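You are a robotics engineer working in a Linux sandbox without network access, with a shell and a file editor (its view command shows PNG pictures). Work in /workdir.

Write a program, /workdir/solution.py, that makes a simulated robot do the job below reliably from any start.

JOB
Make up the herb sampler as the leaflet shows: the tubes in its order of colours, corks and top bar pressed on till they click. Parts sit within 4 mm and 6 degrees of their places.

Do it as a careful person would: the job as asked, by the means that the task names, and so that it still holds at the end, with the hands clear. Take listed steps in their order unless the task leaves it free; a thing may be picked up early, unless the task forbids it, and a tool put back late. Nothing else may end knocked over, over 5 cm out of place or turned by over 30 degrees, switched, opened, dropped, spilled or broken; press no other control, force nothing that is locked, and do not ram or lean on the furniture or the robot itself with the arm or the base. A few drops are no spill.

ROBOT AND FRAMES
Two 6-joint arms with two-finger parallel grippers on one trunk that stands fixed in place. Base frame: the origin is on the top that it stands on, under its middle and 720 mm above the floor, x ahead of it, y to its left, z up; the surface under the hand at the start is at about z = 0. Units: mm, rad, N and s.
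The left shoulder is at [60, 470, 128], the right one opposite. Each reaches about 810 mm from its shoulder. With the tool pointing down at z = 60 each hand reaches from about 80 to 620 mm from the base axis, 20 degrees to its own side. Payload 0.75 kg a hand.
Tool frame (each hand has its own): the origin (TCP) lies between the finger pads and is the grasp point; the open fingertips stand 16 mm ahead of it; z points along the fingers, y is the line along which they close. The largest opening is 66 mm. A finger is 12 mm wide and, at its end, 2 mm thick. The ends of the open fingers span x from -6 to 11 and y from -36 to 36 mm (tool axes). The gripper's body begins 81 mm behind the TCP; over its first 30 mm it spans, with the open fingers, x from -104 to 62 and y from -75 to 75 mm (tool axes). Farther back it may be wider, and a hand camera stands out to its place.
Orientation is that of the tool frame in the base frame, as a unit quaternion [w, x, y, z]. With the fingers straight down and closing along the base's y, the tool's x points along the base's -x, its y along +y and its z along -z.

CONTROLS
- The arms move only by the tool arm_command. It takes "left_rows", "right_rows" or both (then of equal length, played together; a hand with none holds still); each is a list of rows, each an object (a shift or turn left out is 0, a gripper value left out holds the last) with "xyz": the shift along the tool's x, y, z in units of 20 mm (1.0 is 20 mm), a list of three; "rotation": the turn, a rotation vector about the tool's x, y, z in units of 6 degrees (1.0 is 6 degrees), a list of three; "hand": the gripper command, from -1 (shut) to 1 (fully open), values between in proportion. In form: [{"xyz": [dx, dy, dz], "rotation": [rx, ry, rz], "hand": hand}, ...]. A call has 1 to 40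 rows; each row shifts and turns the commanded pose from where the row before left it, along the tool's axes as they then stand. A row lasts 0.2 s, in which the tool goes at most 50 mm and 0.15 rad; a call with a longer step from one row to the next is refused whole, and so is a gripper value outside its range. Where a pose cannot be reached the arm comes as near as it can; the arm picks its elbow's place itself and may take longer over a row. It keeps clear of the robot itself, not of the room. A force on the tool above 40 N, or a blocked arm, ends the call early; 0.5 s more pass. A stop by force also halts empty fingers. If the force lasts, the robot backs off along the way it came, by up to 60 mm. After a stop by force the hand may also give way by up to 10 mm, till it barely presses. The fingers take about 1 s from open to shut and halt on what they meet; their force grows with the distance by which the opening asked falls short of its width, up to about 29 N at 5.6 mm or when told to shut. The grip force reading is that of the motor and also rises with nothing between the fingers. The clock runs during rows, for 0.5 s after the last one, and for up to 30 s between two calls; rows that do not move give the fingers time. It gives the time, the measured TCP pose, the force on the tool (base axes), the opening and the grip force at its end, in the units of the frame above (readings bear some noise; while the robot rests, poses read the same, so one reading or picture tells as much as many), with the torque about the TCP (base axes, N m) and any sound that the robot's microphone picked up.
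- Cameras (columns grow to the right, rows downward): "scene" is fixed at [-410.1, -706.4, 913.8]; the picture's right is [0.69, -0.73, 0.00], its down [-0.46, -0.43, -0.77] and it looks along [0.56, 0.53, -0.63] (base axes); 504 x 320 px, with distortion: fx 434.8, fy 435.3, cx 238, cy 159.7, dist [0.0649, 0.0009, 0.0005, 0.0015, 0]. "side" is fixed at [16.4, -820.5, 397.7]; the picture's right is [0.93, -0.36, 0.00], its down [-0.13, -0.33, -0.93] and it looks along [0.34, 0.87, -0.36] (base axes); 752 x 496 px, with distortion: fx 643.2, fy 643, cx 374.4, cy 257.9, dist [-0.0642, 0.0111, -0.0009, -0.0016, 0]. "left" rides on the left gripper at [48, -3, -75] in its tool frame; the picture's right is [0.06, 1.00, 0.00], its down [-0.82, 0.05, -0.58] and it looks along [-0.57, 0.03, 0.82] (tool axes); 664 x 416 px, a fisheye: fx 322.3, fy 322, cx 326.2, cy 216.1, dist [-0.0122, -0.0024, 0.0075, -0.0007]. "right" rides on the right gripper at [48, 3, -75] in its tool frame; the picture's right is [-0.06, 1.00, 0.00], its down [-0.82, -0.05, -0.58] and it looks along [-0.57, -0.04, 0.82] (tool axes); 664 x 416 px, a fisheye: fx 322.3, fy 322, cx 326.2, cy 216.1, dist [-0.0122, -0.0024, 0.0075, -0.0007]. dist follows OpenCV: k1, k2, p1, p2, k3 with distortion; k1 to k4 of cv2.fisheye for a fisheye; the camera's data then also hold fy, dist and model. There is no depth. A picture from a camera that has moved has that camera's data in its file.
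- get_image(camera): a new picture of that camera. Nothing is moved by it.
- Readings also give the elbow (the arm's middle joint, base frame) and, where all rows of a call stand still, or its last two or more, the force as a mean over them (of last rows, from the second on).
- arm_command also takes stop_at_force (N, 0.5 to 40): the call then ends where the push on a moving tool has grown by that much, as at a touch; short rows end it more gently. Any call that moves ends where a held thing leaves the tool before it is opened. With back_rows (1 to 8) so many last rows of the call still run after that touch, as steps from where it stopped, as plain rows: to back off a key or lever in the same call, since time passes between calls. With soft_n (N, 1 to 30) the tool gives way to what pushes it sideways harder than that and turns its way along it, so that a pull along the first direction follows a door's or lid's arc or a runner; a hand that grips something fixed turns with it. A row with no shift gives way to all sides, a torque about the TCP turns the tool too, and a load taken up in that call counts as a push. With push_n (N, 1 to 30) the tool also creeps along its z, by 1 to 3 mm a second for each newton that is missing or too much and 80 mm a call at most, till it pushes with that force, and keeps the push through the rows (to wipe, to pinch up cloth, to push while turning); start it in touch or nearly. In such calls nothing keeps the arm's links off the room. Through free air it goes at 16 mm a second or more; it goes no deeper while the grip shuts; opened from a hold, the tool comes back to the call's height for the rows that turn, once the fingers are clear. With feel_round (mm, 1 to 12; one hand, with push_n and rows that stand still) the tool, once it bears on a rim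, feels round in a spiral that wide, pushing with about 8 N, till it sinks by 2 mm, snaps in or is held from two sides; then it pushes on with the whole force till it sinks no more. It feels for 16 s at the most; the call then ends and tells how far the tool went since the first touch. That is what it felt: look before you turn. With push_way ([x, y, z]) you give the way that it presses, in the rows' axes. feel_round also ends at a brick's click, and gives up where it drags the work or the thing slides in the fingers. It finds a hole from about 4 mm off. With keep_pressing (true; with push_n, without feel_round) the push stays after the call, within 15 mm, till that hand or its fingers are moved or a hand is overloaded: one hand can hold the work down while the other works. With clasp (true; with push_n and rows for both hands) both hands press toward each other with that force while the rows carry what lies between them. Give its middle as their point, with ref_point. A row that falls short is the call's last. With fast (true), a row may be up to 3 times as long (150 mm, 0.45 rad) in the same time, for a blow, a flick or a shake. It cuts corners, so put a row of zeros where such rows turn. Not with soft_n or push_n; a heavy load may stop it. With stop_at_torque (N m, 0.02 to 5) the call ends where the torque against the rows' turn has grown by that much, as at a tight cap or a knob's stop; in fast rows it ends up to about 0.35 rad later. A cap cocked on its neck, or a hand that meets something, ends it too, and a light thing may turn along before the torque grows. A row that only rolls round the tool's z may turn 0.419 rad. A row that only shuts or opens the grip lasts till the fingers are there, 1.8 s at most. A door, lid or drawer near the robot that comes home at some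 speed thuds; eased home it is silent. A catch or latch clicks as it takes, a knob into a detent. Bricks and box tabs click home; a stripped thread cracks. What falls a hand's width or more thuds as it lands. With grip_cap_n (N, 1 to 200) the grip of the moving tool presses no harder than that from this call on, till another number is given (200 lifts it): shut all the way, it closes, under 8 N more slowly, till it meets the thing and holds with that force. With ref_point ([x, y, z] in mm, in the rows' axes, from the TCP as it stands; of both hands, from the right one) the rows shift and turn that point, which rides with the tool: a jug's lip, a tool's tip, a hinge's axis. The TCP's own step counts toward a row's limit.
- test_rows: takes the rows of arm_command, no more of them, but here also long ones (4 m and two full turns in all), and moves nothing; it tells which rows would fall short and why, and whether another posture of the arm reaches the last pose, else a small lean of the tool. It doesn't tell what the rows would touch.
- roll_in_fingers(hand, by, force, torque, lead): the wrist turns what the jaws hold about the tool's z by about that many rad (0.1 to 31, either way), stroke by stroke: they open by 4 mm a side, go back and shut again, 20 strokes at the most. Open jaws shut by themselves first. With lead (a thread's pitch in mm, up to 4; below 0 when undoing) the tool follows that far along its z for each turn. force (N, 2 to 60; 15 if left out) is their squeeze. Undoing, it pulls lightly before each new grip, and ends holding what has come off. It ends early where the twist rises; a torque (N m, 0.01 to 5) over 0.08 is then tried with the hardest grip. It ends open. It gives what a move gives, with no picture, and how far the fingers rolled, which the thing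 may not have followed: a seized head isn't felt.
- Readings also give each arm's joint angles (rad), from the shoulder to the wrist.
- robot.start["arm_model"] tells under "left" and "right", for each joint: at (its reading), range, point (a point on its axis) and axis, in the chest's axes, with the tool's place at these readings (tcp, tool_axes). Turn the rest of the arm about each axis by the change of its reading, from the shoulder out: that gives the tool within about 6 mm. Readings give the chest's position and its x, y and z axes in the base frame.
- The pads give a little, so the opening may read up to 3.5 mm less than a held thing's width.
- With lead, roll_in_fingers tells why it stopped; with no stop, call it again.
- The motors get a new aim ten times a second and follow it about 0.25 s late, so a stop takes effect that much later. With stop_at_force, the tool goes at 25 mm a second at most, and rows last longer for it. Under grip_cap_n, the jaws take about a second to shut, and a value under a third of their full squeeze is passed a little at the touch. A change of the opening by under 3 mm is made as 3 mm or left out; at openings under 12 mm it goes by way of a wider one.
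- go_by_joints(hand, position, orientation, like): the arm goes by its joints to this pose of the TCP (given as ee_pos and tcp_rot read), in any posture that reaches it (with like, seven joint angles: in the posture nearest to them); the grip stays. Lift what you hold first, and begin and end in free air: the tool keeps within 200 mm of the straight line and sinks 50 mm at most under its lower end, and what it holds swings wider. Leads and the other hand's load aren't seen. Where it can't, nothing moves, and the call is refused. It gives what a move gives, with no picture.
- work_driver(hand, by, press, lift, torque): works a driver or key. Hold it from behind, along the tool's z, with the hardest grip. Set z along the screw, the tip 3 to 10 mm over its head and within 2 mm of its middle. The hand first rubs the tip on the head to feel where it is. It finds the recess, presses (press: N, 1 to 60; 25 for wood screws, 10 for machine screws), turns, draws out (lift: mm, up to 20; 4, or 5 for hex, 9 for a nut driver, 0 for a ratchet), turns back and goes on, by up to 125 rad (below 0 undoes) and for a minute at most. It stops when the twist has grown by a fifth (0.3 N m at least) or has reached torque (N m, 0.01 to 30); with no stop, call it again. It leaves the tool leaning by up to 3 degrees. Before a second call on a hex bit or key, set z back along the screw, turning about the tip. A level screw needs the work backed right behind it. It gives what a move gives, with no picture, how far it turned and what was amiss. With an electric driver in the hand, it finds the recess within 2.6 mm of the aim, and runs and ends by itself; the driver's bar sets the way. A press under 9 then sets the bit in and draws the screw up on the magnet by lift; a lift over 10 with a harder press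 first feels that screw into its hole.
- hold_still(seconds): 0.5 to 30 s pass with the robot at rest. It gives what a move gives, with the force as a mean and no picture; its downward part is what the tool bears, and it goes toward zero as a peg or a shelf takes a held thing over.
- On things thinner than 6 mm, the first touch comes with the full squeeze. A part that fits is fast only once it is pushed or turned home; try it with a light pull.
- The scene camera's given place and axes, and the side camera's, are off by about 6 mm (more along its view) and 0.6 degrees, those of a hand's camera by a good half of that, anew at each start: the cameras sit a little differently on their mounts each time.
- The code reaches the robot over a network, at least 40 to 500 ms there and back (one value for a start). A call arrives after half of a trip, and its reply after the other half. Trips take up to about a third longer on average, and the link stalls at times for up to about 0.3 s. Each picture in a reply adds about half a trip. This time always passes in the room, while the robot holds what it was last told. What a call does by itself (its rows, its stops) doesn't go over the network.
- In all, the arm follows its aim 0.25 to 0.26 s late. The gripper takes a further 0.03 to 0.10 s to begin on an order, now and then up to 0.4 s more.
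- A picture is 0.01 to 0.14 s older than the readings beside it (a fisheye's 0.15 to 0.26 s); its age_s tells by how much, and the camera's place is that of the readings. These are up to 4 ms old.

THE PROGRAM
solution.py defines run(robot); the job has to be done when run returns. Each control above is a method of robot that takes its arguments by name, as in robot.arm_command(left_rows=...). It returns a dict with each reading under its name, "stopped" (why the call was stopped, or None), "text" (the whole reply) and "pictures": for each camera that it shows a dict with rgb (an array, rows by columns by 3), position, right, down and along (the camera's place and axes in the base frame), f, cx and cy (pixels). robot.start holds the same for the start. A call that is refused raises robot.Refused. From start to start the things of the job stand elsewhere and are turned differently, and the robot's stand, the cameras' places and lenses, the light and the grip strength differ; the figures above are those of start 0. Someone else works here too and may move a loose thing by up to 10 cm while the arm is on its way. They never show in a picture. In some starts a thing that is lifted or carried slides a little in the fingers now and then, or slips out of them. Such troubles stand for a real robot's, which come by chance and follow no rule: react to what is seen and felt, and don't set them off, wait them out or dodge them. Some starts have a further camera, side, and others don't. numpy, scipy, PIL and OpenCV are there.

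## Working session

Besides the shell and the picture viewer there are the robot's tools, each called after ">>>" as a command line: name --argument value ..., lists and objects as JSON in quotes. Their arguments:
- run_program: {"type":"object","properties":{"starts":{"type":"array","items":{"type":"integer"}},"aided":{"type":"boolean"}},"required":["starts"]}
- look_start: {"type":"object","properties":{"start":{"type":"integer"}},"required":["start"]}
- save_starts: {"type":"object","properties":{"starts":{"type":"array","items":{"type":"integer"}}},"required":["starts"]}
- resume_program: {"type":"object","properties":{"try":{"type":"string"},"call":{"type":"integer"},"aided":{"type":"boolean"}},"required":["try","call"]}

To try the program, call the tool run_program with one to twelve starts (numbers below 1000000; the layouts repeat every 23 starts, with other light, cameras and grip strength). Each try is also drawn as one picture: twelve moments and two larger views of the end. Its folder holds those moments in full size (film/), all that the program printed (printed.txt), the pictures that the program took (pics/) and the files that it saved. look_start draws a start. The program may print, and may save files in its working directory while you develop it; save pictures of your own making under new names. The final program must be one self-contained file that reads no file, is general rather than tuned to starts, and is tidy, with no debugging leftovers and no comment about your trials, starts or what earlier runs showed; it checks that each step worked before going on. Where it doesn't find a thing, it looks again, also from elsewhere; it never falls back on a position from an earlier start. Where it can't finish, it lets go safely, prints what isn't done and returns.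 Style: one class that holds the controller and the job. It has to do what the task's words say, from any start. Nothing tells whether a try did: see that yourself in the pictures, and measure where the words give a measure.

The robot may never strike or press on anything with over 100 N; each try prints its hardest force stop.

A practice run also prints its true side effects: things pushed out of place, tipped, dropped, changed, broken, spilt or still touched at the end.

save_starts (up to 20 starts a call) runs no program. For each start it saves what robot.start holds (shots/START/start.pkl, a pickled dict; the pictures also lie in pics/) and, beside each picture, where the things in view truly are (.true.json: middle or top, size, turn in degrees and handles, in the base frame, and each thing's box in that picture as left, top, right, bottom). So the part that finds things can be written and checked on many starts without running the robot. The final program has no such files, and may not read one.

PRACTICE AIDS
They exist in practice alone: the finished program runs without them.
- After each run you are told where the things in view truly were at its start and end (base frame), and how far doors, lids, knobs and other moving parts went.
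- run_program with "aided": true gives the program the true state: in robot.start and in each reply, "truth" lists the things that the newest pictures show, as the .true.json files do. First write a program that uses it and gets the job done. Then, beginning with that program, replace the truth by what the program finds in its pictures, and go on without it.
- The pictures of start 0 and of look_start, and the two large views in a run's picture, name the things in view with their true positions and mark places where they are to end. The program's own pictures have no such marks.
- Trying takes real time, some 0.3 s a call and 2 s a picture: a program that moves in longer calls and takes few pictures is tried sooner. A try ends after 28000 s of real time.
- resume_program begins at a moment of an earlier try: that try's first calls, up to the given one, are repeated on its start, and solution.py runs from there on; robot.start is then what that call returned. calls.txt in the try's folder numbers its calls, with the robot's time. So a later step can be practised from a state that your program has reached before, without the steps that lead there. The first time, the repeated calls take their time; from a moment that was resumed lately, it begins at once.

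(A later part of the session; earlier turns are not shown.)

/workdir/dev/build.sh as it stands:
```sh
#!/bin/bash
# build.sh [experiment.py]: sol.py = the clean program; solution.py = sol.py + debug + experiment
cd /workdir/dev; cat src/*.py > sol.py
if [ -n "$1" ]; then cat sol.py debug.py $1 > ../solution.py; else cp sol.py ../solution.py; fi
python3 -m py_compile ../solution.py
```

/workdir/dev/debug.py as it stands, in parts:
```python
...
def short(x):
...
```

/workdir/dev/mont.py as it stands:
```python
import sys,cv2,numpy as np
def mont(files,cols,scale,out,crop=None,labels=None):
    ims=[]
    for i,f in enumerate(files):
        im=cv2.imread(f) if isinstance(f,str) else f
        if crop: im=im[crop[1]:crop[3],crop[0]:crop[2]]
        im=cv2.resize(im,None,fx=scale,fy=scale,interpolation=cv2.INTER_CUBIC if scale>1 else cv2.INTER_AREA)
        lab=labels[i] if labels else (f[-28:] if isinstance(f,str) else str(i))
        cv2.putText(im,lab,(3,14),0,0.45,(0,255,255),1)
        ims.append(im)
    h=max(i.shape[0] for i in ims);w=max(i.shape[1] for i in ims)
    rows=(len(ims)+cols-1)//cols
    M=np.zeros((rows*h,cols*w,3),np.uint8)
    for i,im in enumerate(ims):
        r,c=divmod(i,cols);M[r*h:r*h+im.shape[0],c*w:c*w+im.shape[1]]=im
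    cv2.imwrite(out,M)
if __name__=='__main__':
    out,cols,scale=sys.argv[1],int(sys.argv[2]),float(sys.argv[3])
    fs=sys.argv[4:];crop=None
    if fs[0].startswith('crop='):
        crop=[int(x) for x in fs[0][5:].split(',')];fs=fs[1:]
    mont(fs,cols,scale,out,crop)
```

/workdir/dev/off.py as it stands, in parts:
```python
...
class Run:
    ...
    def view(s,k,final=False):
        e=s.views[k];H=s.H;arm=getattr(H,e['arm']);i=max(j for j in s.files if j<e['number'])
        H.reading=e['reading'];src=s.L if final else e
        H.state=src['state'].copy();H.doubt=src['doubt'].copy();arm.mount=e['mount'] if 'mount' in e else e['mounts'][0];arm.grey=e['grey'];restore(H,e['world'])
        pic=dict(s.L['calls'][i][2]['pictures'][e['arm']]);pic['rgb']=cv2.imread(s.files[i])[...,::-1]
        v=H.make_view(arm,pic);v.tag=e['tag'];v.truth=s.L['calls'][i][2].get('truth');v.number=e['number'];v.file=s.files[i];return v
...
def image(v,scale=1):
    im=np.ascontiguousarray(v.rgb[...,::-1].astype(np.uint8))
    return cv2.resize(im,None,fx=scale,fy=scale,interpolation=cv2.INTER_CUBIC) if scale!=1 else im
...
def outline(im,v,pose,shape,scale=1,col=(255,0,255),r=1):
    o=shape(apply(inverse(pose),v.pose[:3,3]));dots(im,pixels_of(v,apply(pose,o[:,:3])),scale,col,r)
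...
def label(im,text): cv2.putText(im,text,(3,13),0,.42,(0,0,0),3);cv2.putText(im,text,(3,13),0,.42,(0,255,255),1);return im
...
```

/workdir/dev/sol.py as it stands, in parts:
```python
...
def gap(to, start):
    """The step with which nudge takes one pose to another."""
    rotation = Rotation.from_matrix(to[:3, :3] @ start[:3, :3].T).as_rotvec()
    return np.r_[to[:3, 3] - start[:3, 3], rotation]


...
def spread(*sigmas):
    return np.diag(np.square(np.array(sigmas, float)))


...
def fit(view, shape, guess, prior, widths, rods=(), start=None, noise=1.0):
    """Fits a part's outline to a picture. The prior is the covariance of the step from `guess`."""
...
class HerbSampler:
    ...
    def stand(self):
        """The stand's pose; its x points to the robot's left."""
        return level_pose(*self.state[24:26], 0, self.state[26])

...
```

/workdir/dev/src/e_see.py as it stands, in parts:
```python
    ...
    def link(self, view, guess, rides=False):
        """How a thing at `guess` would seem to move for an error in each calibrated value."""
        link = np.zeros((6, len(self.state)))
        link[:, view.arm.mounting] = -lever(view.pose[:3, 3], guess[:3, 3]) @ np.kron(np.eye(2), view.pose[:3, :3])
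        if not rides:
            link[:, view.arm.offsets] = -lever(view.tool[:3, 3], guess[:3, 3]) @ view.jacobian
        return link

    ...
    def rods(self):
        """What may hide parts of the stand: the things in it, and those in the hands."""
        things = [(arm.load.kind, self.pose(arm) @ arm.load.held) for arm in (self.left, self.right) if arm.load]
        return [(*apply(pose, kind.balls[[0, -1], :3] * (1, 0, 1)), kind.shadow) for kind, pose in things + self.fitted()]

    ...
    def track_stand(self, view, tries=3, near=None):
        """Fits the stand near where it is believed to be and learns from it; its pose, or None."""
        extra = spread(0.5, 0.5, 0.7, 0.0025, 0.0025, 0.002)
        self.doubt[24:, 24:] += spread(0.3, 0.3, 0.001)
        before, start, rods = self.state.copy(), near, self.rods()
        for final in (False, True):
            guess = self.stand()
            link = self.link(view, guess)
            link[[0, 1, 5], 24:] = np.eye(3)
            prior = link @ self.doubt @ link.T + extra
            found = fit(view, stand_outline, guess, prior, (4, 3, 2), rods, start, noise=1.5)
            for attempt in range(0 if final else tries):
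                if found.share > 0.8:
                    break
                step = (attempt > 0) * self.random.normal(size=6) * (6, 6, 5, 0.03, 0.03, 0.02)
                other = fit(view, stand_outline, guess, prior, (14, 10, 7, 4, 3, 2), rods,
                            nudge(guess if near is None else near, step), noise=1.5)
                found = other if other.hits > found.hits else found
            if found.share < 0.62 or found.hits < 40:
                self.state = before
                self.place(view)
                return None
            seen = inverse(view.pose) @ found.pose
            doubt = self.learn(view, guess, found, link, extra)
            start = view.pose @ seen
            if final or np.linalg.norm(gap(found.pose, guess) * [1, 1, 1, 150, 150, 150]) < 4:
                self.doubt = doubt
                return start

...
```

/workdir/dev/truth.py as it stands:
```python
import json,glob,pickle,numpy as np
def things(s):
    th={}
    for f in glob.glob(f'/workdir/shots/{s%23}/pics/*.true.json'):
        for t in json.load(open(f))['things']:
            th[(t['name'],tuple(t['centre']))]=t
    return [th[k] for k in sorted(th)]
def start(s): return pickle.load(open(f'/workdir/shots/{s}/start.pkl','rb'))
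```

```bash
cd /workdir/runs && cat 011_start3/log.txt | cut -c1-200; tail -50 011_start9/log.txt | cut -c1-200
```

```text
[0 0s] > recover 
[2 2s] > survey_stand L
[6 8s]     calibrate_mount v6 -> True
[6 8s]     track v6 [10.0, -5.5, 3.1][1.2, 1.7, -1.9]
[6 8s]     find_stand v6 -> [323.6, 4.2, 0.0]
[6 8s]     plate_side v6 -> 1.00
[9 12s]     calibrate_mount v9 -> True
[9 12s]     track v9 [-4.1, -4.4, 0.6][0.2, 0.1, 0.0]
[9 12s]     plate_side v9 -> -0.00
[12 16s]     track v12 [-0.1, 0.1, 0.2][-0.0, -0.0, -0.0]
[12 16s]     plate_side v12 -> 1.00
[12 16s] > survey_leaflet 
[15 21s]     find_tubes v15 -> [tube([347.1, 256.0, 59.3] t0) tube([286.5, 257.5, 62.2] t0) tube([348.7, 372.7, 59.7] t0) tube([347.5, 314.4, 61.5] t0)]
[18 24s]     find_tubes v18 -> [tube([287.3, 256.2, 59.2] t0) tube([288.6, 373.0, 60.2] t0) tube([348.8, 254.7, 57.8] t0) tube([288.1, 314.6, 59.6] t0) tube([348.3, 313.8, 60.1] t0) tube([348.9, 372.0
[21 30s]     find_bars v21 -> []
[21 30s] CHECKPOINT 021 21
[21 30s] > put_tube 2 3
[21 30s] > take tube([348.8, 254.7, 57.8] t0) plan(L [-37, 10, 0] c0)
[24 35s]     locate v24 tube([347.9, 255.9, 58.4] t0) -> True
[28 42s]     opening 0 24.0 33.2
[30 50s]     carry L [24] 52 0.80 -> 14
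[30 50s] > insert L [21.0, 0.0, 10.0] 30.00
[32 51s]     track v32 [-0.3, 0.7, -0.1][-0.0, -0.0, -0.0]
[32 51s]     load v32 fit(66 0.93) [-0.4, -0.7, -2.7][0.4, -0.5, -0.1]
[35 54s]     track v35 [0.1, 0.2, 0.0][-0.0, 0.0, -0.0]
[35 54s]     load v35 fit(67 0.94) [-0.2, -0.1, -0.8][0.0, -0.3, -0.0]
[41 65s]     height_over L [21.0, 0.0, 10.0] -> 19.39
[42 67s]     height_over L [21.0, 0.0, 10.0] -> 1.37
[42 67s] > let_go L
[44 70s]     opening 37.00 37.1 0.1
[47 73s]     track v47 [0.0, -0.0, -0.1][-0.0, -0.0, -0.0]
[47 73s]     measure v47 tube [21.0, 0.0, 10.0] 1.50 1.50 3 0.02 0.02 0.00 -> [-0.3, -0.1, 1.6][-0.2, -0.2, -0.0]
[47 73s] CHECKPOINT 047 47
[47 73s] > put_tube 1 4
[47 73s] > take tube([288.6, 373.0, 60.2] t0) plan(L [-23, 10, 0] c0)
[50 79s]     locate v50 tube([289.0, 373.3, 59.4] t0) -> True
[52 83s]     opening 0 24.0 33.3
[54 91s]     carry L [24] 52 0.80 -> 14
[54 91s] > insert L [63.0, 0.0, 10.0] 30.00
[56 92s]     track v56 [-0.0, 0.1, -0.0][0.0, -0.0, 0.0]
[56 92s]     load v56 fit(61 0.86) [0.2, -0.4, -1.3][0.3, -0.3, -0.0]
[59 95s]     track v59 [0.0, 0.0, 0.0][-0.0, 0.0, -0.0]
[59 95s]     load v59 fit(66 0.93) [-0.3, -0.0, -1.1][-0.0, -0.5, -0.0]
[62 101s]     height_over L [63.0, 0.0, 10.0] -> 17.88
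[63 103s]     height_over L [63.0, 0.0, 10.0] -> 1.32
[63 103s] > let_go L
[65 106s]     opening 37.00 36.8 0.1
[68 109s]     track v68 [-0.0, 0.0, 0.0][0.0, 0.0, 0.0]
[68 109s]     measure v68 tube [63.0, 0.0, 10.0] 1.50 1.50 3 0.02 0.02 0.00 -> [0.2, 0.9, 1.8][-0.1, -0.3, 0.0]
[68 109s] CHECKPOINT 068 68
[68 109s] > put_tube 0 5
[68 109s] > take tube([348.9, 372.0, 60.4] t0) plan(L [-19, 10, 0] c0)
[71 115s]     locate v71 tube([348.4, 373.0, 59.6] t0) -> True
[73 119s]     opening 0 23.7 33.2
[75 127s]     carry L [24] 52 0.80 -> 13
[75 127s] > insert L [105.0, 0.0, 10.0] 30.00
[77 128s]     track v77 [-0.1, -0.1, 0.1][0.1, -0.0, -0.0]
[77 128s]     load v77 fit(57 0.80) [0.5, -0.7, -0.5][0.4, 0.2, -0.1]
[80 131s]     track v80 [-0.1, -0.1, 0.1][0.0, -0.0, 0.0]
[80 131s]     load v80 fit(61 0.86) [-0.1, -0.0, -0.4][-0.0, -0.1, 0.0]
[83 137s]     height_over L [105.0, 0.0, 10.0] -> 19.48
[84 139s]     height_over L [105.0, 0.0, 10.0] -> -0.30
[84 139s] > let_go L
[86 142s]     opening 36.70 36.8 0.0
[89 145s]     track v89 [0.0, -0.0, 0.0][0.0, -0.0, 0.0]
[89 145s]     measure v89 tube [105.0, 0.0, 10.0] 1.50 1.50 3 0.02 0.02 0.00 -> [0.1, 1.8, 3.5][0.0, -0.7, -0.0]
[89 145s] CHECKPOINT 089 89
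[89 145s] > put_tube 5 0
[89 145s] > take tube([348.3, 313.8, 60.1] t0) plan(L [-28, 26, 0] c4)
[92 151s]     locate v92 tube([346.8, 314.8, 60.1] t0) -> True
[97 160s]     opening 0 24.0 33.0
[99 170s]     carry L [24] 52 0.80 -> 14
[99 170s] > insert L [-105.0, 0.0, 10.0] 30.00
[101 171s]     track v101 None
[101 171s]     find_stand v101 -> None
[101 171s] TROUBLE in insert L [-105.0, 0.0, 10.0] 30.00 : the stand is not where it was
[101 171s] > recover 
[103 172s] > put_tube 5 0
[104 174s]     carry L [24] 52 0.80 -> 14
[104 174s] > insert L [-105.0, 0.0, 10.0] 30.00
[106 175s]     track v106 None
[106 175s]     find_stand v106 -> None
[106 175s] TROUBLE in insert L [-105.0, 0.0, 10.0] 30.00 : the stand is not where it was
[106 175s] > recover 
[108 177s] > put_tube 5 0
[109 178s]     carry L [24] 52 0.80 -> 14
[109 178s] > insert L [-105.0, 0.0, 10.0] 30.00
[111 180s]     track v111 None
[111 180s]     find_stand v111 -> None
[111 180s] TROUBLE in insert L [-105.0, 0.0, 10.0] 30.00 : the stand is not where it was
[111 180s] > recover 
[113 181s] > put_tube 5 0
[114 183s]     carry L [24] 52 0.80 -> 14
[114 183s] > insert L [-105.0, 0.0, 10.0] 30.00
[116 184s]     track v116 None
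[116 184s]     find_stand v116 -> None
[116 184s] TROUBLE in insert L [-105.0, 0.0, 10.0] 30.00 : the stand is not where it was
[116 184s] > recover 
[118 186s] > put_tube 5 0
[119 187s]     carry L [24] 52 0.80 -> 14
[119 187s] > insert L [-105.0, 0.0, 10.0] 30.00
[121 188s]     track v121 None
[121 188s]     find_stand v121 -> None
[121 188s] TROUBLE in insert L [-105.0, 0.0, 10.0] 30.00 : the stand is not where it was
[121 188s] > recover 
[123 190s] > put_tube 5 0
[124 192s]     carry L [24] 52 0.80 -> 14
[124 192s] > insert L [-105.0, 0.0, 10.0] 30.00
[126 193s]     track v126 None
[126 193s]     find_stand v126 -> None
[126 193s] TROUBLE in insert L [-105.0, 0.0, 10.0] 30.00 : the stand is not where it was
[126 193s] Traceback (most recent call last):
  File "solution.py", line 1537, in guarded
    work()
    ~~~~^^
  File "solution.py", line 1374, in run
    self.persist(self.put_tube, place, slots[place])
    ~~~~~~~~~~~~^^^^^^^^^^^^^^^^^^^^^^^^^^^^^^^^^^^^
  File "solution.py", line 1512, in persist
    return super().persist(step, *arguments)
           ~~~~~~~~~~~~~~~^^^^^^^^^^^^^^^^^^
  File "solution.py", line 1361, in persist
    return step(*arguments)
  File "solution.py", line 1464, in method
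    result = getattr(HerbSampler, name)(self, *args, **kwargs)
  File "solution.py", line 1334, in put_tube
    self.insert(arm, seat, STAND_TOP - HOLE_FLOOR)
    ~~~~~~~~~~~^^^^^^^^^^^^^^^^^^^^^^^^^^^^^^^^^^^
  File "solution.py", line 1464, in method
    result = getattr(HerbSampler, name)(self, *args, **kwargs)
  File "solution.py", line 1315, in insert
    self.observe(arm)
    ~~~~~~~~~~~~^^^^^
  File "solution.py", line 1204, in observe
    raise Trouble("the stand is not where it was")
<run_path>.Trouble: the stand is not where it was

[126 193s] CHECKPOINT end 126
[102 182s]     find_stand v102 -> None
[102 182s] TROUBLE in insert L [-105.0, 0.0, 10.0] 30.00 : the stand is not where it was
[102 182s] > recover 
[104 184s] > put_tube 5 0
[105 186s]     carry L [24] 52 0.80 -> 13
[105 186s] > insert L [-105.0, 0.0, 10.0] 30.00
[107 187s]     track v107 None
[107 187s]     find_stand v107 -> None
[107 187s] TROUBLE in insert L [-105.0, 0.0, 10.0] 30.00 : the stand is not where it was
[107 187s] > recover 
[109 189s] > put_tube 5 0
[110 191s]     carry L [24] 52 0.80 -> 13
[110 191s] > insert L [-105.0, 0.0, 10.0] 30.00
[112 192s]     track v112 None
[112 192s]     find_stand v112 -> None
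[112 192s] TROUBLE in insert L [-105.0, 0.0, 10.0] 30.00 : the stand is not where it was
[112 192s] > recover 
[114 194s] > put_tube 5 0
[115 196s]     carry L [24] 52 0.80 -> 13
[115 196s] > insert L [-105.0, 0.0, 10.0] 30.00
[117 197s]     track v117 None
[117 197s]     find_stand v117 -> None
[117 197s] TROUBLE in insert L [-105.0, 0.0, 10.0] 30.00 : the stand is not where it was
[117 197s] Traceback (most recent call last):
  File "solution.py", line 1537, in guarded
    work()
    ~~~~^^
  File "solution.py", line 1374, in run
    self.persist(self.put_tube, place, slots[place])
    ~~~~~~~~~~~~^^^^^^^^^^^^^^^^^^^^^^^^^^^^^^^^^^^^
  File "solution.py", line 1512, in persist
    return super().persist(step, *arguments)
           ~~~~~~~~~~~~~~~^^^^^^^^^^^^^^^^^^
  File "solution.py", line 1361, in persist
    return step(*arguments)
  File "solution.py", line 1464, in method
    result = getattr(HerbSampler, name)(self, *args, **kwargs)
  File "solution.py", line 1334, in put_tube
    self.insert(arm, seat, STAND_TOP - HOLE_FLOOR)
    ~~~~~~~~~~~^^^^^^^^^^^^^^^^^^^^^^^^^^^^^^^^^^^
  File "solution.py", line 1464, in method
    result = getattr(HerbSampler, name)(self, *args, **kwargs)
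  File "solution.py", line 1315, in insert
    self.observe(arm)
    ~~~~~~~~~~~~^^^^^
  File "solution.py", line 1204, in observe
    raise Trouble("the stand is not where it was")
<run_path>.Trouble: the stand is not where it was

[117 197s] CHECKPOINT end 117
```

View /workdir/runs/011_start3/film.png

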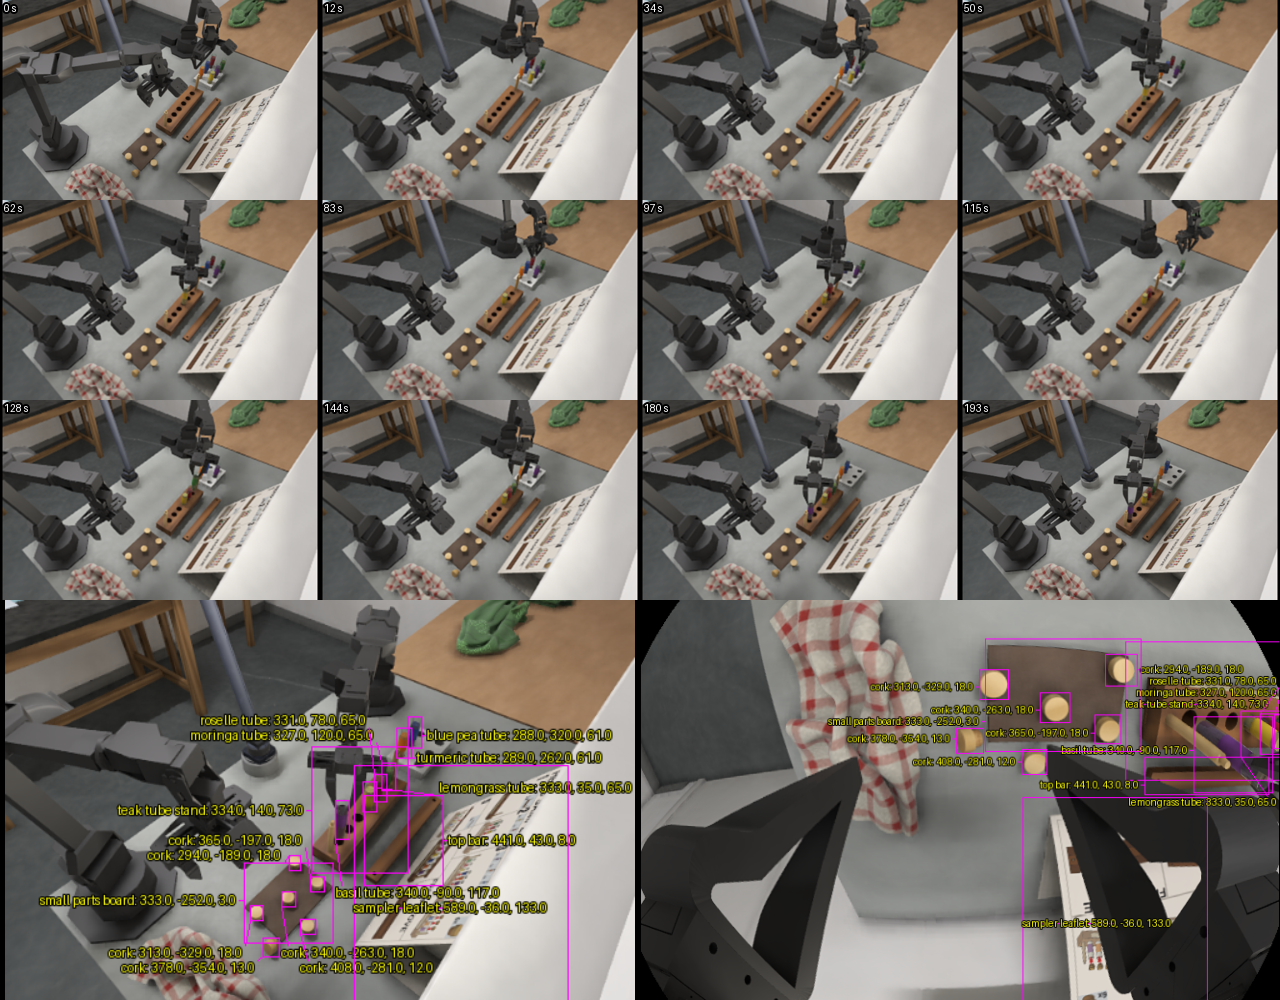

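```bash
cd /workdir/dev && cat > t40.py <<'E'
from off import *
ims=[]
for name,num in (('011_start3',101),('011_start9',97),('011_start3',77),('011_start3',32)):
    R=Run(name)
    ks=[k for k,e in enumerate(R.views) if e['number']>=num]
    v=R.view(ks[0]);H=R.H
    im=image(v);outline(im,v,H.stand(),stand_outline)
    ims.append(label(im,name+' %d'%v.number))
cv2.imwrite('/tmp/a.png',np.vstack([np.hstack(ims[:2]),np.hstack(ims[2:])]))
E
rm -f /tmp/a.png; python3 t40.py
```

```text
(no output)
```

View /tmp/a.png

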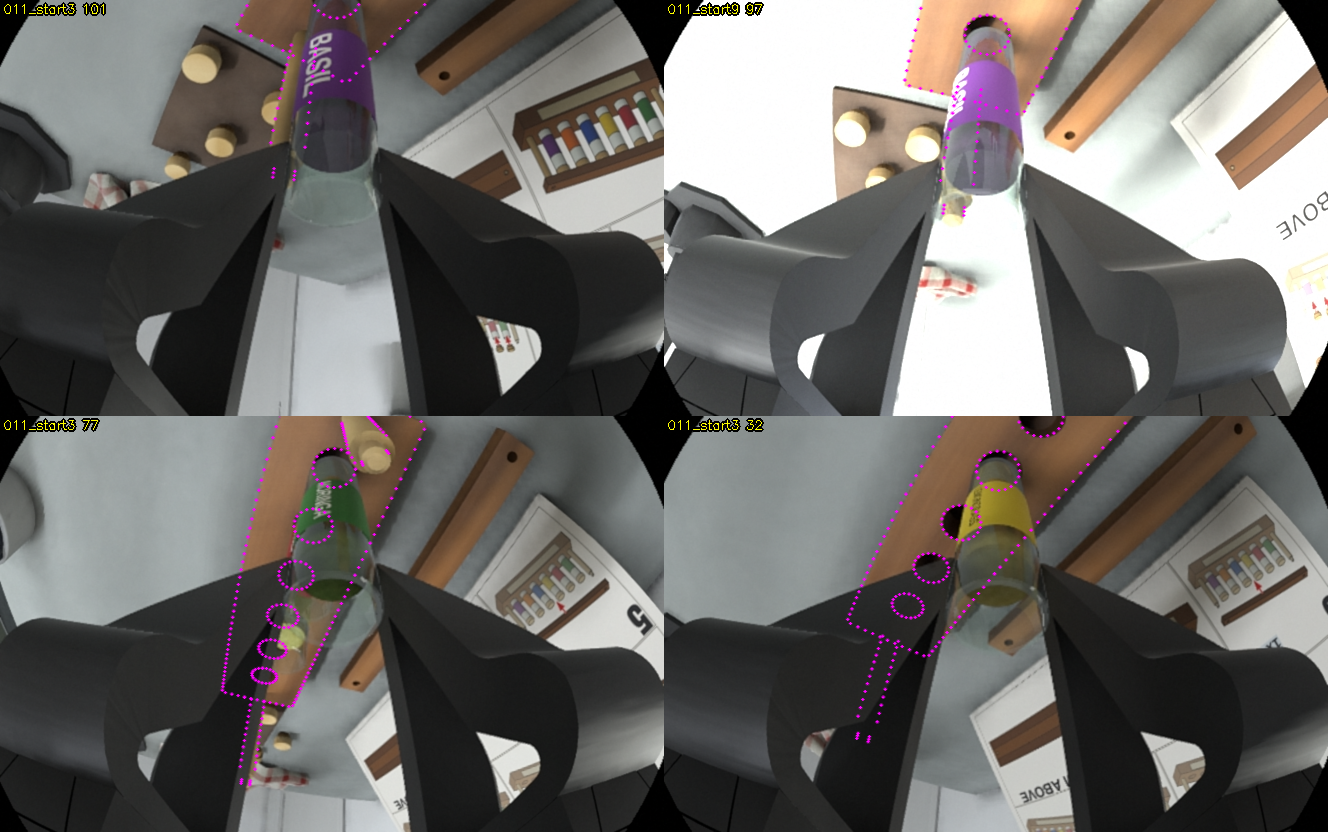

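```bash
cd /workdir/dev && python3 - <<'E'
s=open('src/e_see.py').read()
s=s.replace("""            if found.share < 0.62 or found.hits < 40:
                self.state = before""","""            expected = np.linalg.norm(gap(found.pose, guess) * [1, 1, 1, 150, 150, 150]) < 4
            if found.share < 0.62 or found.hits < (15 if expected and not final else 40):
                self.state = before""")
s=s.replace("""            if final or np.linalg.norm(gap(found.pose, guess) * [1, 1, 1, 150, 150, 150]) < 4:
                self.doubt = doubt""","""            if final or expected:
                self.doubt = doubt""")
open('src/e_see.py','w').write(s)
E
cat > t41.py <<'E'
from off import *
for name,num in (('011_start3',101),('011_start9',97),('011_start3',77),('011_start3',32)):
    R=Run(name)
    ks=[k for k,e in enumerate(R.views) if e['number']>=num]
    v=R.view(ks[0]);H=R.H
    a=H.stand();t=v.tool
    guess=H.stand();link=H.link(v,guess);link[[0,1,5],24:]=np.eye(3)
    f=fit(v,stand_outline,guess,link@H.doubt@link.T+spread(0.5, 0.5, 0.7, 0.0025, 0.0025, 0.002),(4,3,2),H.rods(),noise=1.5)
    print(f.hits,f.share,short(gap(f.pose,guess)),short(H.track_stand(v)))
E
./build.sh none.py; python3 t41.py
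```

```text
27 0.8709677419354839 [0.0, -0.0, 0.0][0.0, -0.0, -0.0] [327.6, 9.5, 0.0]
32 0.8888888888888888 [0.2, -0.2, 0.3][-0.0, 0.0, 0.0] [319.6, 67.4, 0.1]
83 0.9222222222222223 [0.3, 0.1, -0.1][-0.0, -0.2, 0.0] [328.0, 9.4, -0.0]
62 0.9117647058823529 [0.9, 0.3, 0.1][-0.0, -0.0, 0.1] [327.9, 9.3, 0.1]
```

>>> run_program --starts '[3,9,0]'

```text
start 3: the program ran to its end; ended at 617 s after 395 calls; force stops 0; side effects: cork is still touched; picture: runs/012_start3/film.png
truly, at the start (base frame, mm): teak tube stand middle [334.0, 14.0, 73.0], turned -87.0 degrees; moringa tube middle [350.0, 377.0, 61.0], turned -90.0 degrees; roselle tube middle [290.0, 377.0, 61.0], turned -90.0 degrees; lemongrass tube middle [350.0, 261.0, 61.0], turned -90.0 degrees; blue pea tube middle [290.0, 319.0, 61.0], turned -90.0 degrees; turmeric tube middle [290.0, 261.0, 61.0], turned -90.0 degrees; basil tube middle [350.0, 319.0, 61.0], turned -90.0 degrees; cork middle [294.0, -189.0, 18.0], turned 22.0 degrees; cork middle [340.0, -263.0, 18.0], turned -68.0 degrees; cork middle [313.0, -329.0, 18.0], turned -135.0 degrees; cork middle [365.0, -197.0, 18.0], turned 89.0 degrees; cork middle [408.0, -281.0, 12.0], turned 60.0 degrees; cork middle [378.0, -354.0, 13.0], turned -22.0 degrees; top bar middle [441.0, 43.0, 8.0], turned -89.0 degrees; small parts board middle [333.0, -252.0, 3.0], turned -91.0 degrees; filling block middle [320.0, 319.0, 13.0], turned -90.0 degrees
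truly, at the end (base frame, mm): teak tube stand middle [348.0, 24.0, 73.0], turned -126.0 degrees; moringa tube middle [409.0, 110.0, 65.0], turned 178.0 degrees; roselle tube middle [385.0, 75.0, 65.0], turned -162.0 degrees; lemongrass tube middle [361.0, 41.0, 65.0], turned -153.0 degrees; blue pea tube middle [336.0, 7.0, 65.0], turned -160.0 degrees; turmeric tube middle [312.0, -27.0, 65.0], turned -132.0 degrees; basil tube middle [287.0, -62.0, 65.0], turned -177.0 degrees; cork middle [337.0, 7.0, 122.0], turned -42.0 degrees; cork middle [287.0, -62.0, 121.0], turned -77.0 degrees; cork middle [313.0, -329.0, 18.0], turned -135.0 degrees; cork middle [312.0, -27.0, 121.0], turned 67.0 degrees; cork middle [286.0, -63.0, 145.0], turned 83.0 degrees; cork middle [378.0, -354.0, 13.0], turned -22.0 degrees; top bar middle [485.0, 37.0, 8.0], turned -90.0 degrees; filling block middle [319.0, 319.0, 13.0], turned -90.0 degrees; small parts board middle [333.0, -252.0, 3.0], turned -91.0 degrees
<run_path>.NoWay: the cork cannot be brought to its place

start 9: the program ran to its end; ended at 573 s after 326 calls; force stops 2, the hardest at 40 N; side effects: cork is still touched; picture: runs/012_start9/film.png
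truly, at the start (base frame, mm): teak tube stand middle [330.0, 68.0, 73.0], turned -81.0 degrees; moringa tube middle [338.0, 438.0, 61.0], turned -54.0 degrees; roselle tube middle [289.0, 403.0, 61.0], turned -54.0 degrees; lemongrass tube middle [405.0, 344.0, 61.0], turned -54.0 degrees; blue pea tube middle [323.0, 356.0, 61.0], turned -54.0 degrees; turmeric tube middle [356.0, 309.0, 61.0], turned -54.0 degrees; basil tube middle [371.0, 391.0, 61.0], turned -54.0 degrees; cork middle [285.0, -154.0, 18.0], turned 99.0 degrees; cork middle [322.0, -206.0, 18.0], turned 17.0 degrees; cork middle [323.0, -266.0, 18.0], turned 36.0 degrees; cork middle [344.0, -145.0, 18.0], turned 99.0 degrees; cork middle [372.0, -185.0, 18.0], turned 177.0 degrees; cork middle [374.0, -253.0, 18.0], turned 31.0 degrees; top bar middle [446.0, 51.0, 8.0], turned -90.0 degrees; filling block middle [347.0, 374.0, 13.0], turned -54.0 degrees; small parts board middle [323.0, -205.0, 3.0], turned -81.0 degrees
truly, at the end (base frame, mm): teak tube stand middle [328.0, 64.0, 73.0], turned -82.0 degrees; moringa tube middle [312.0, 168.0, 65.0], turned -115.0 degrees; roselle tube middle [318.0, 126.0, 65.0], turned -93.0 degrees; lemongrass tube middle [325.0, 85.0, 65.0], turned -93.0 degrees; blue pea tube middle [331.0, 44.0, 65.0], turned -91.0 degrees; turmeric tube middle [336.0, 1.0, 65.0], turned -93.0 degrees; basil tube middle [343.0, -40.0, 65.0], turned -105.0 degrees; cork middle [336.0, 1.0, 122.0], turned 97.0 degrees; cork middle [325.0, 85.0, 122.0], turned 31.0 degrees; cork middle [323.0, -266.0, 18.0], turned 36.0 degrees; cork middle [333.0, 45.0, 127.0], turned 88.0 degrees; cork middle [343.0, -40.0, 121.0], turned -156.0 degrees; cork middle [327.0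, 88.0, 154.0], turned 79.0 degrees; top bar middle [446.0, 51.0, 8.0], turned -90.0 degrees; filling block middle [346.0, 374.0, 13.0], turned -55.0 degrees; sampler leaflet middle [621.0, 177.0, 133.0], turned -91.0 degrees
<run_path>.Trouble: the stand is not where it was

start 0: the program ran to its end; ended at 1158 s after 752 calls; force stops 1, the hardest at 40 N; side effects: none; picture: runs/012_start0/film.png
truly, at the start (base frame, mm): teak tube stand middle [313.0, -10.0, 73.0], turned 88.0 degrees; moringa tube middle [370.0, 336.0, 61.0], turned -84.0 degrees; roselle tube middle [310.0, 330.0, 61.0], turned -84.0 degrees; lemongrass tube middle [381.0, 220.0, 61.0], turned -84.0 degrees; blue pea tube middle [316.0, 272.0, 61.0], turned -84.0 degrees; turmeric tube middle [322.0, 214.0, 61.0], turned -84.0 degrees; basil tube middle [376.0, 278.0, 61.0], turned -84.0 degrees; cork middle [290.0, -252.0, 18.0], turned 151.0 degrees; cork middle [286.0, -308.0, 18.0], turned -117.0 degrees; cork middle [337.0, -383.0, 18.0], turned 120.0 degrees; cork middle [413.0, -268.0, 13.0], turned -95.0 degrees; cork middle [367.0, -323.0, 18.0], turned 90.0 degrees; cork middle [388.0, -386.0, 18.0], turned -179.0 degrees; top bar middle [446.0, -20.0, 8.0], turned 96.0 degrees; filling block middle [346.0, 275.0, 13.0], turned -84.0 degrees; small parts board middle [337.0, -323.0, 3.0], turned -90.0 degrees
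truly, at the end (base frame, mm): teak tube stand middle [319.0, -8.0, 73.0], turned 92.0 degrees; moringa tube middle [323.0, -113.0, 65.0], turned -135.0 degrees; roselle tube middle [322.0, -71.0, 65.0], turned -117.0 degrees; lemongrass tube middle [320.0, -29.0, 65.0], turned -99.0 degrees; blue pea tube middle [318.0, 13.0, 65.0], turned -99.0 degrees; turmeric tube middle [317.0, 55.0, 65.0], turned -99.0 degrees; basil tube middle [315.0, 96.0, 65.0], turned -121.0 degrees; cork middle [320.0, -29.0, 121.0], turned 172.0 degrees; cork middle [322.0, -71.0, 122.0], turned -88.0 degrees; cork middle [318.0, 13.0, 122.0], turned 160.0 degrees; cork middle [315.0, 96.0, 121.0], turned -1.0 degrees; cork middle [323.0, -113.0, 122.0], turned 127.0 degrees; cork middle [317.0, 55.0, 122.0], turned -124.0 degrees; top bar middle [446.0, -20.0, 8.0], turned 96.0 degrees; filling block middle [345.0, 275.0, 13.0], turned -84.0 degrees; small parts board middle [337.0, -323.0, 3.0], turned -90.0 degrees
<run_path>.Trouble: no cork can be brought to its place
```

```bash
cd /workdir/runs && awk '/survey_stand R/{p=1} p' 012_start3/log.txt | grep -v "track v.*\[-\?0\.[0-9], -\?0\.[0-9], -\?0\.[0-9]\]" | cut -c1-170 | head -150
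```

```text
[160 269s] > survey_stand R
[164 277s]     calibrate_mount v164 -> True
[164 277s]     find_stand v164 -> [332.1, 12.2, 0.0]
[167 282s]     calibrate_mount v167 -> True
[173 291s]     find_corks v173 -> [cork([313.1, -329.3, 13.3] t1) cork([407.3, -281.5, 8.2] t1) cork([376.8, -354.3, 12.7] t69) cork([292.9, -188.5, 13.0] t0) cork([339.1
[173 291s] CHECKPOINT 173 173
[173 291s] > put_cork 2
[173 291s] > take cork([292.9, -188.5, 13.0] t0) plan(R [80, 18, 0] c7)
[176 298s]     locate v176 cork([293.4, -190.8, 16.5] t1) -> True
[179 304s]     opening 0 25.3 33.2
[181 311s]     carry R [24] 30 0.48 -> 22
[181 311s] > insert R [-21.0, 0.0, 109.0] 11.00
[183 312s]     load v183 fit(30 0.79) [-1.9, -0.1, 0.5][0.1, -1.7, -0.0]
[186 315s]     load v186 fit(31 0.84) [-0.4, 0.0, 0.4][-0.2, -0.5, 0.1]
[192 325s]     height_over R [-21.0, 0.0, 109.0] -> 5.27
[193 327s]     press 10 False [-0.7, -1.0, 0.1][-0.2, 0.0, -0.0] [6.7, 11.4, 13.6]
[194 328s]     press 16 False [-1.4, -2.8, -0.0][-0.5, 0.1, 0.0] [8.5, 12.1, 17.2]
[195 330s]     press 22 False [-1.8, -2.7, -0.3][-0.7, 0.2, 0.1] [8.6, 16.5, 23.2]
[196 331s]     press 28 False [-3.3, -1.5, -0.9][-0.8, 0.0, 0.5] [12.2, 20.2, 28.6]
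[197 332s]     press 28 False [-2.1, -1.3, -1.0][-0.5, 0.3, 0.4] [10.1, 19.3, 23.7]
[197 332s] > let_go R
[199 335s]     opening 38.30 38.1 0.0
[202 338s]     measure v202 cork [-21.0, 0.0, 109.0] 2 2 4 0.05 0.05 0.00 -> [1.2, 0.6, 4.3][-1.1, -9.6, -0.0]
[202 338s] CHECKPOINT 202 202
[202 338s] > put_cork 1
[202 338s] > take cork([364.2, -196.3, 13.0] t0) plan(R [42, 10, 0] c5)
[205 344s]     locate v205 cork([363.5, -197.9, 16.2] t1) -> True
[210 353s]     opening 0 25.3 33.1
[212 359s]     carry R [24] 30 0.48 -> 22
[212 359s] > insert R [-63.0, 0.0, 109.0] 11.00
[214 360s]     load v214 fit(32 0.91) [-1.1, -0.1, -0.4][0.1, -1.6, -0.0]
[217 363s]     load v217 fit(33 0.94) [0.0, -0.0, -0.2][0.2, -0.2, -0.0]
[219 367s]     height_over R [-63.0, 0.0, 109.0] -> 0.71
[220 369s]     press 10 False [0.1, -0.5, -0.2][-0.0, -0.2, -0.0] [7.1, 11.4, 13.4]
[221 370s]     press 16 False [-2.0, -2.6, -0.3][-0.6, 0.3, 0.1] [4.2, 6.9, 17.7]
[222 372s] SOUND heard: snap
[222 372s]     press 22 False [-1.9, -3.1, -0.8][-0.5, 0.2, 0.2] [3.0, 6.6, 19.7]
[223 373s]     press 28 False [-1.2, -1.4, -0.2][-0.3, 0.1, -0.2] [9.2, 17.0, 27.8]
[224 374s]     press 28 False [-1.1, -0.7, -0.5][-0.1, 0.2, 0.3] [8.6, 16.1, 27.5]
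[224 374s] > let_go R
[226 377s]     opening 38.30 38.4 0.1
[229 381s]     measure v229 cork [-63.0, 0.0, 109.0] 2 2 4 0.05 0.05 0.00 -> [0.2, 0.2, 0.3][-0.4, 1.0, 0.0]
[229 381s] CHECKPOINT 229 229
[229 381s] > put_cork 0
[229 381s] > take cork([339.1, -263.7, 14.8] t1) plan(R [36, 10, 0] c6)
[232 387s]     locate v232 cork([338.8, -264.2, 15.9] t0) -> True
[236 395s]     opening 0 25.3 33.0
[238 401s]     carry R [24] 30 0.48 -> 22
[238 401s] > insert R [-105.0, 0.0, 109.0] 11.00
[240 402s]     load v240 fit(29 0.81) [-0.1, -0.2, -0.1][-0.0, 0.1, 0.0]
[243 405s]     load v243 fit(31 0.86) [-0.2, 0.0, -0.0][-0.0, -0.6, 0.0]
[247 413s]     height_over R [-105.0, 0.0, 109.0] -> 6.83
[250 416s]     load v250 fit(34 0.81) [2.8, -0.1, -1.1][0.1, 15.8, -0.0]
[253 419s]     load v253 fit(35 0.83) [0.4, 0.2, -0.5][-0.4, 1.2, 0.2]
[255 424s]     height_over R [-105.0, 0.0, 109.0] -> 9.23
[258 426s]     load v258 fit(39 0.81) [1.0, 0.1, -0.6][-0.2, 7.3, 0.1]
[261 430s]     load v261 fit(37 0.76) [0.5, -0.2, -0.7][0.3, 1.0, -0.2]
[263 434s]     height_over R [-105.0, 0.0, 109.0] -> 10.82
[266 438s]     load v266 fit(38 0.78) [0.4, 0.1, -0.7][-0.2, 1.3, 0.1]
[269 441s]     load v269 fit(39 0.78) [0.2, 0.0, -0.3][0.2, 0.7, -0.2]
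[271 445s]     height_over R [-105.0, 0.0, 109.0] -> 11.22
[274 448s]     load v274 fit(41 0.84) [0.0, 0.1, 0.3][-0.2, 2.0, 0.1]
[277 451s]     load v277 fit(42 0.86) [0.2, 0.0, -0.3][-0.0, 0.4, 0.0]
[283 461s]     height_over R [-105.0, 0.0, 109.0] -> 11.32
[286 464s]     load v286 fit(41 0.84) [0.2, 0.0, -0.3][0.1, 0.7, -0.1]
[289 467s]     load v289 fit(36 0.73) [0.2, 0.1, -0.3][-0.1, 0.2, 0.1]
[292 473s]     height_over R [-105.0, 0.0, 109.0] -> 6.36
[293 474s]     press 10 False [-1.5, -4.7, -3.9][-1.5, 0.3, 0.7] [8.0, 6.2, 10.7]
[294 476s]     press 16 False [-2.4, -4.0, -0.5][-1.9, -0.8, 1.5] [8.3, 9.6, 14.7]
[295 477s] SOUND heard: snap
[295 477s]     press 22 False [-1.1, -6.9, -1.6][-2.7, -0.6, 1.6] [10.4, 12.2, 21.1]
[296 479s] STOPPED arm_command stopped in row 4 (right hand): the held thing left the tool; the commanded pose is now the measured one
[297 479s]     press 28 False [-7.9, -18.2, -22.3][-6.2, 1.7, 1.8] [-0.4, -1.3, -4.1]
[298 481s]     press 28 False [-5.2, -12.8, -9.4][-3.7, 1.1, 1.0] [8.8, 10.8, 18.3]
[298 481s] > let_go R
[300 484s]     opening 26.80 26.6 0.2
[303 487s]     track v303 None
[303 487s]     track v303 None
[303 487s]     find_stand v303 -> None
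[303 487s] TROUBLE in put_cork 0 : the stand is not where it was
[303 487s] > recover 
[305 489s] > put_cork 0
[305 489s] > take cork([407.3, -281.5, 8.2] t1) plan(R [28, 10, 0] c8)
[308 494s]     locate v308 cork([408.4, -280.6, 9.1] t0) -> True
[310 498s]     opening 0 25.3 32.6
[312 505s]     carry R [24] 30 0.48 -> 22
[312 505s] > insert R [-105.0, 0.0, 109.0] 11.00
[314 506s]     track v314 None
[314 506s]     find_stand v314 -> [347.4, 23.2, -0.0]
[314 506s] TROUBLE in insert R [-105.0, 0.0, 109.0] 11.00 : the stand has moved
[314 506s] > recover 
[316 508s] > put_cork 0
[317 510s]     carry R [24] 30 0.48 -> 0
[317 510s] > insert R [-105.0, 0.0, 109.0] 11.00
[319 511s]     load v319 fit(30 0.83) [-0.4, -0.1, -0.6][0.1, -0.6, -0.0]
[322 514s]     load v322 fit(26 0.72) [-0.3, 0.1, -0.1][0.1, -0.9, -0.0]
[328 525s]     height_over R [-105.0, 0.0, 109.0] -> 21.23
[331 528s]     load v331 fit(31 0.89) [0.6, -0.2, -0.3][0.3, 4.1, -0.1]
[334 531s]     load v334 fit(32 0.91) [0.3, -0.1, -0.4][0.1, 0.5, -0.0]
[340 542s]     height_over R [-105.0, 0.0, 109.0] -> 21.03
[343 545s]     load v343 fit(31 0.89) [0.6, 0.0, -0.8][0.2, 3.8, -0.0]
[346 548s]     load v346 fit(30 0.86) [0.3, -0.0, -0.1][-0.1, 0.6, 0.0]
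[352 560s]     height_over R [-105.0, 0.0, 109.0] -> 21.45
[355 562s]     load v355 fit(31 0.78) [0.2, 0.1, -0.1][-0.0, 4.6, -0.0]
[358 566s]     load v358 fit(28 0.70) [1.0, -0.1, -1.2][-0.0, 1.8, 0.0]
[364 577s]     height_over R [-105.0, 0.0, 109.0] -> 21.66
[367 580s]     load v367 fit(32 0.80) [0.2, -0.0, -0.2][0.2, 3.0, -0.1]
[370 583s]     load v370 fit(35 0.83) [0.6, 0.0, -0.8][0.1, 0.9, -0.0]
[376 594s]     height_over R [-105.0, 0.0, 109.0] -> 22.06
[379 597s]     load v379 fit(36 0.82) [0.8, 0.0, -1.0][-0.2, 4.4, 0.1]
[382 600s]     load v382 fit(38 0.86) [0.0, 0.0, 0.1][-0.1, 0.2, 0.1]
[388 611s]     height_over R [-105.0, 0.0, 109.0] -> 22.44
[389 613s] TROUBLE in insert R [-105.0, 0.0, 109.0] 11.00 : the cork does not go in
[389 613s] > recover 
[391 614s] > put_cork 0
[391 614s] TROUBLE in carry R [24] 30 0.48 : the cork cannot be brought to its place
[391 614s] > recover 
[393 616s] > put_cork 0
[393 616s] TROUBLE in carry R [24] 30 0.48 : the cork cannot be brought to its place
[393 616s] > recover 
[395 617s] > put_cork 0
[395 617s] TROUBLE in carry R [24] 30 0.48 : the cork cannot be brought to its place
[395 617s] Traceback (most recent call last):
  File "solution.py", line 1538, in guarded
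    work()
    ~~~~^^
  File "solution.py", line 1379, in run
    self.persist(self.put_cork, slot)
    ~~~~~~~~~~~~^^^^^^^^^^^^^^^^^^^^^
  File "solution.py", line 1513, in persist
    return super().persist(step, *arguments)
           ~~~~~~~~~~~~~~~^^^^^^^^^^^^^^^^^^
  File "solution.py", line 1362, in persist
    return step(*arguments)
  File "solution.py", line 1465, in method
    result = getattr(HerbSampler, name)(self, *args, **kwargs)
  File "solution.py", line 1345, in put_cork
    arm, seat = self.bring(CORK, spins(level_pose(HOLES[slot], 0, CORK_SEAT)), 30, 0.48)
                ~~~~~~~~~~^^^^^^^^^^^^^^^^^^^^^^^^^^^^^^^^^^^^^^^^^^^^^^^^^^^^^^^^^^^^^^
  File "solution.py", line 1290, in bring
    return arm, seats[self.carry(arm, targets, rise, steepest)]
                      ~~~~~~~~~~^^^^^^^^^^^^^^^^^^^^^^^^^^^^^^
  File "solution.py", line 1465, in method
    result = getattr(HerbSampler, name)(self, *args, **kwargs)
  File "solution.py", line 1258, in carry
    raise NoWay(f"the {arm.load.kind.name} cannot be brought to its place")
<run_path>.NoWay: the cork cannot be brought to its place

[395 617s] CHECKPOINT end 395
```

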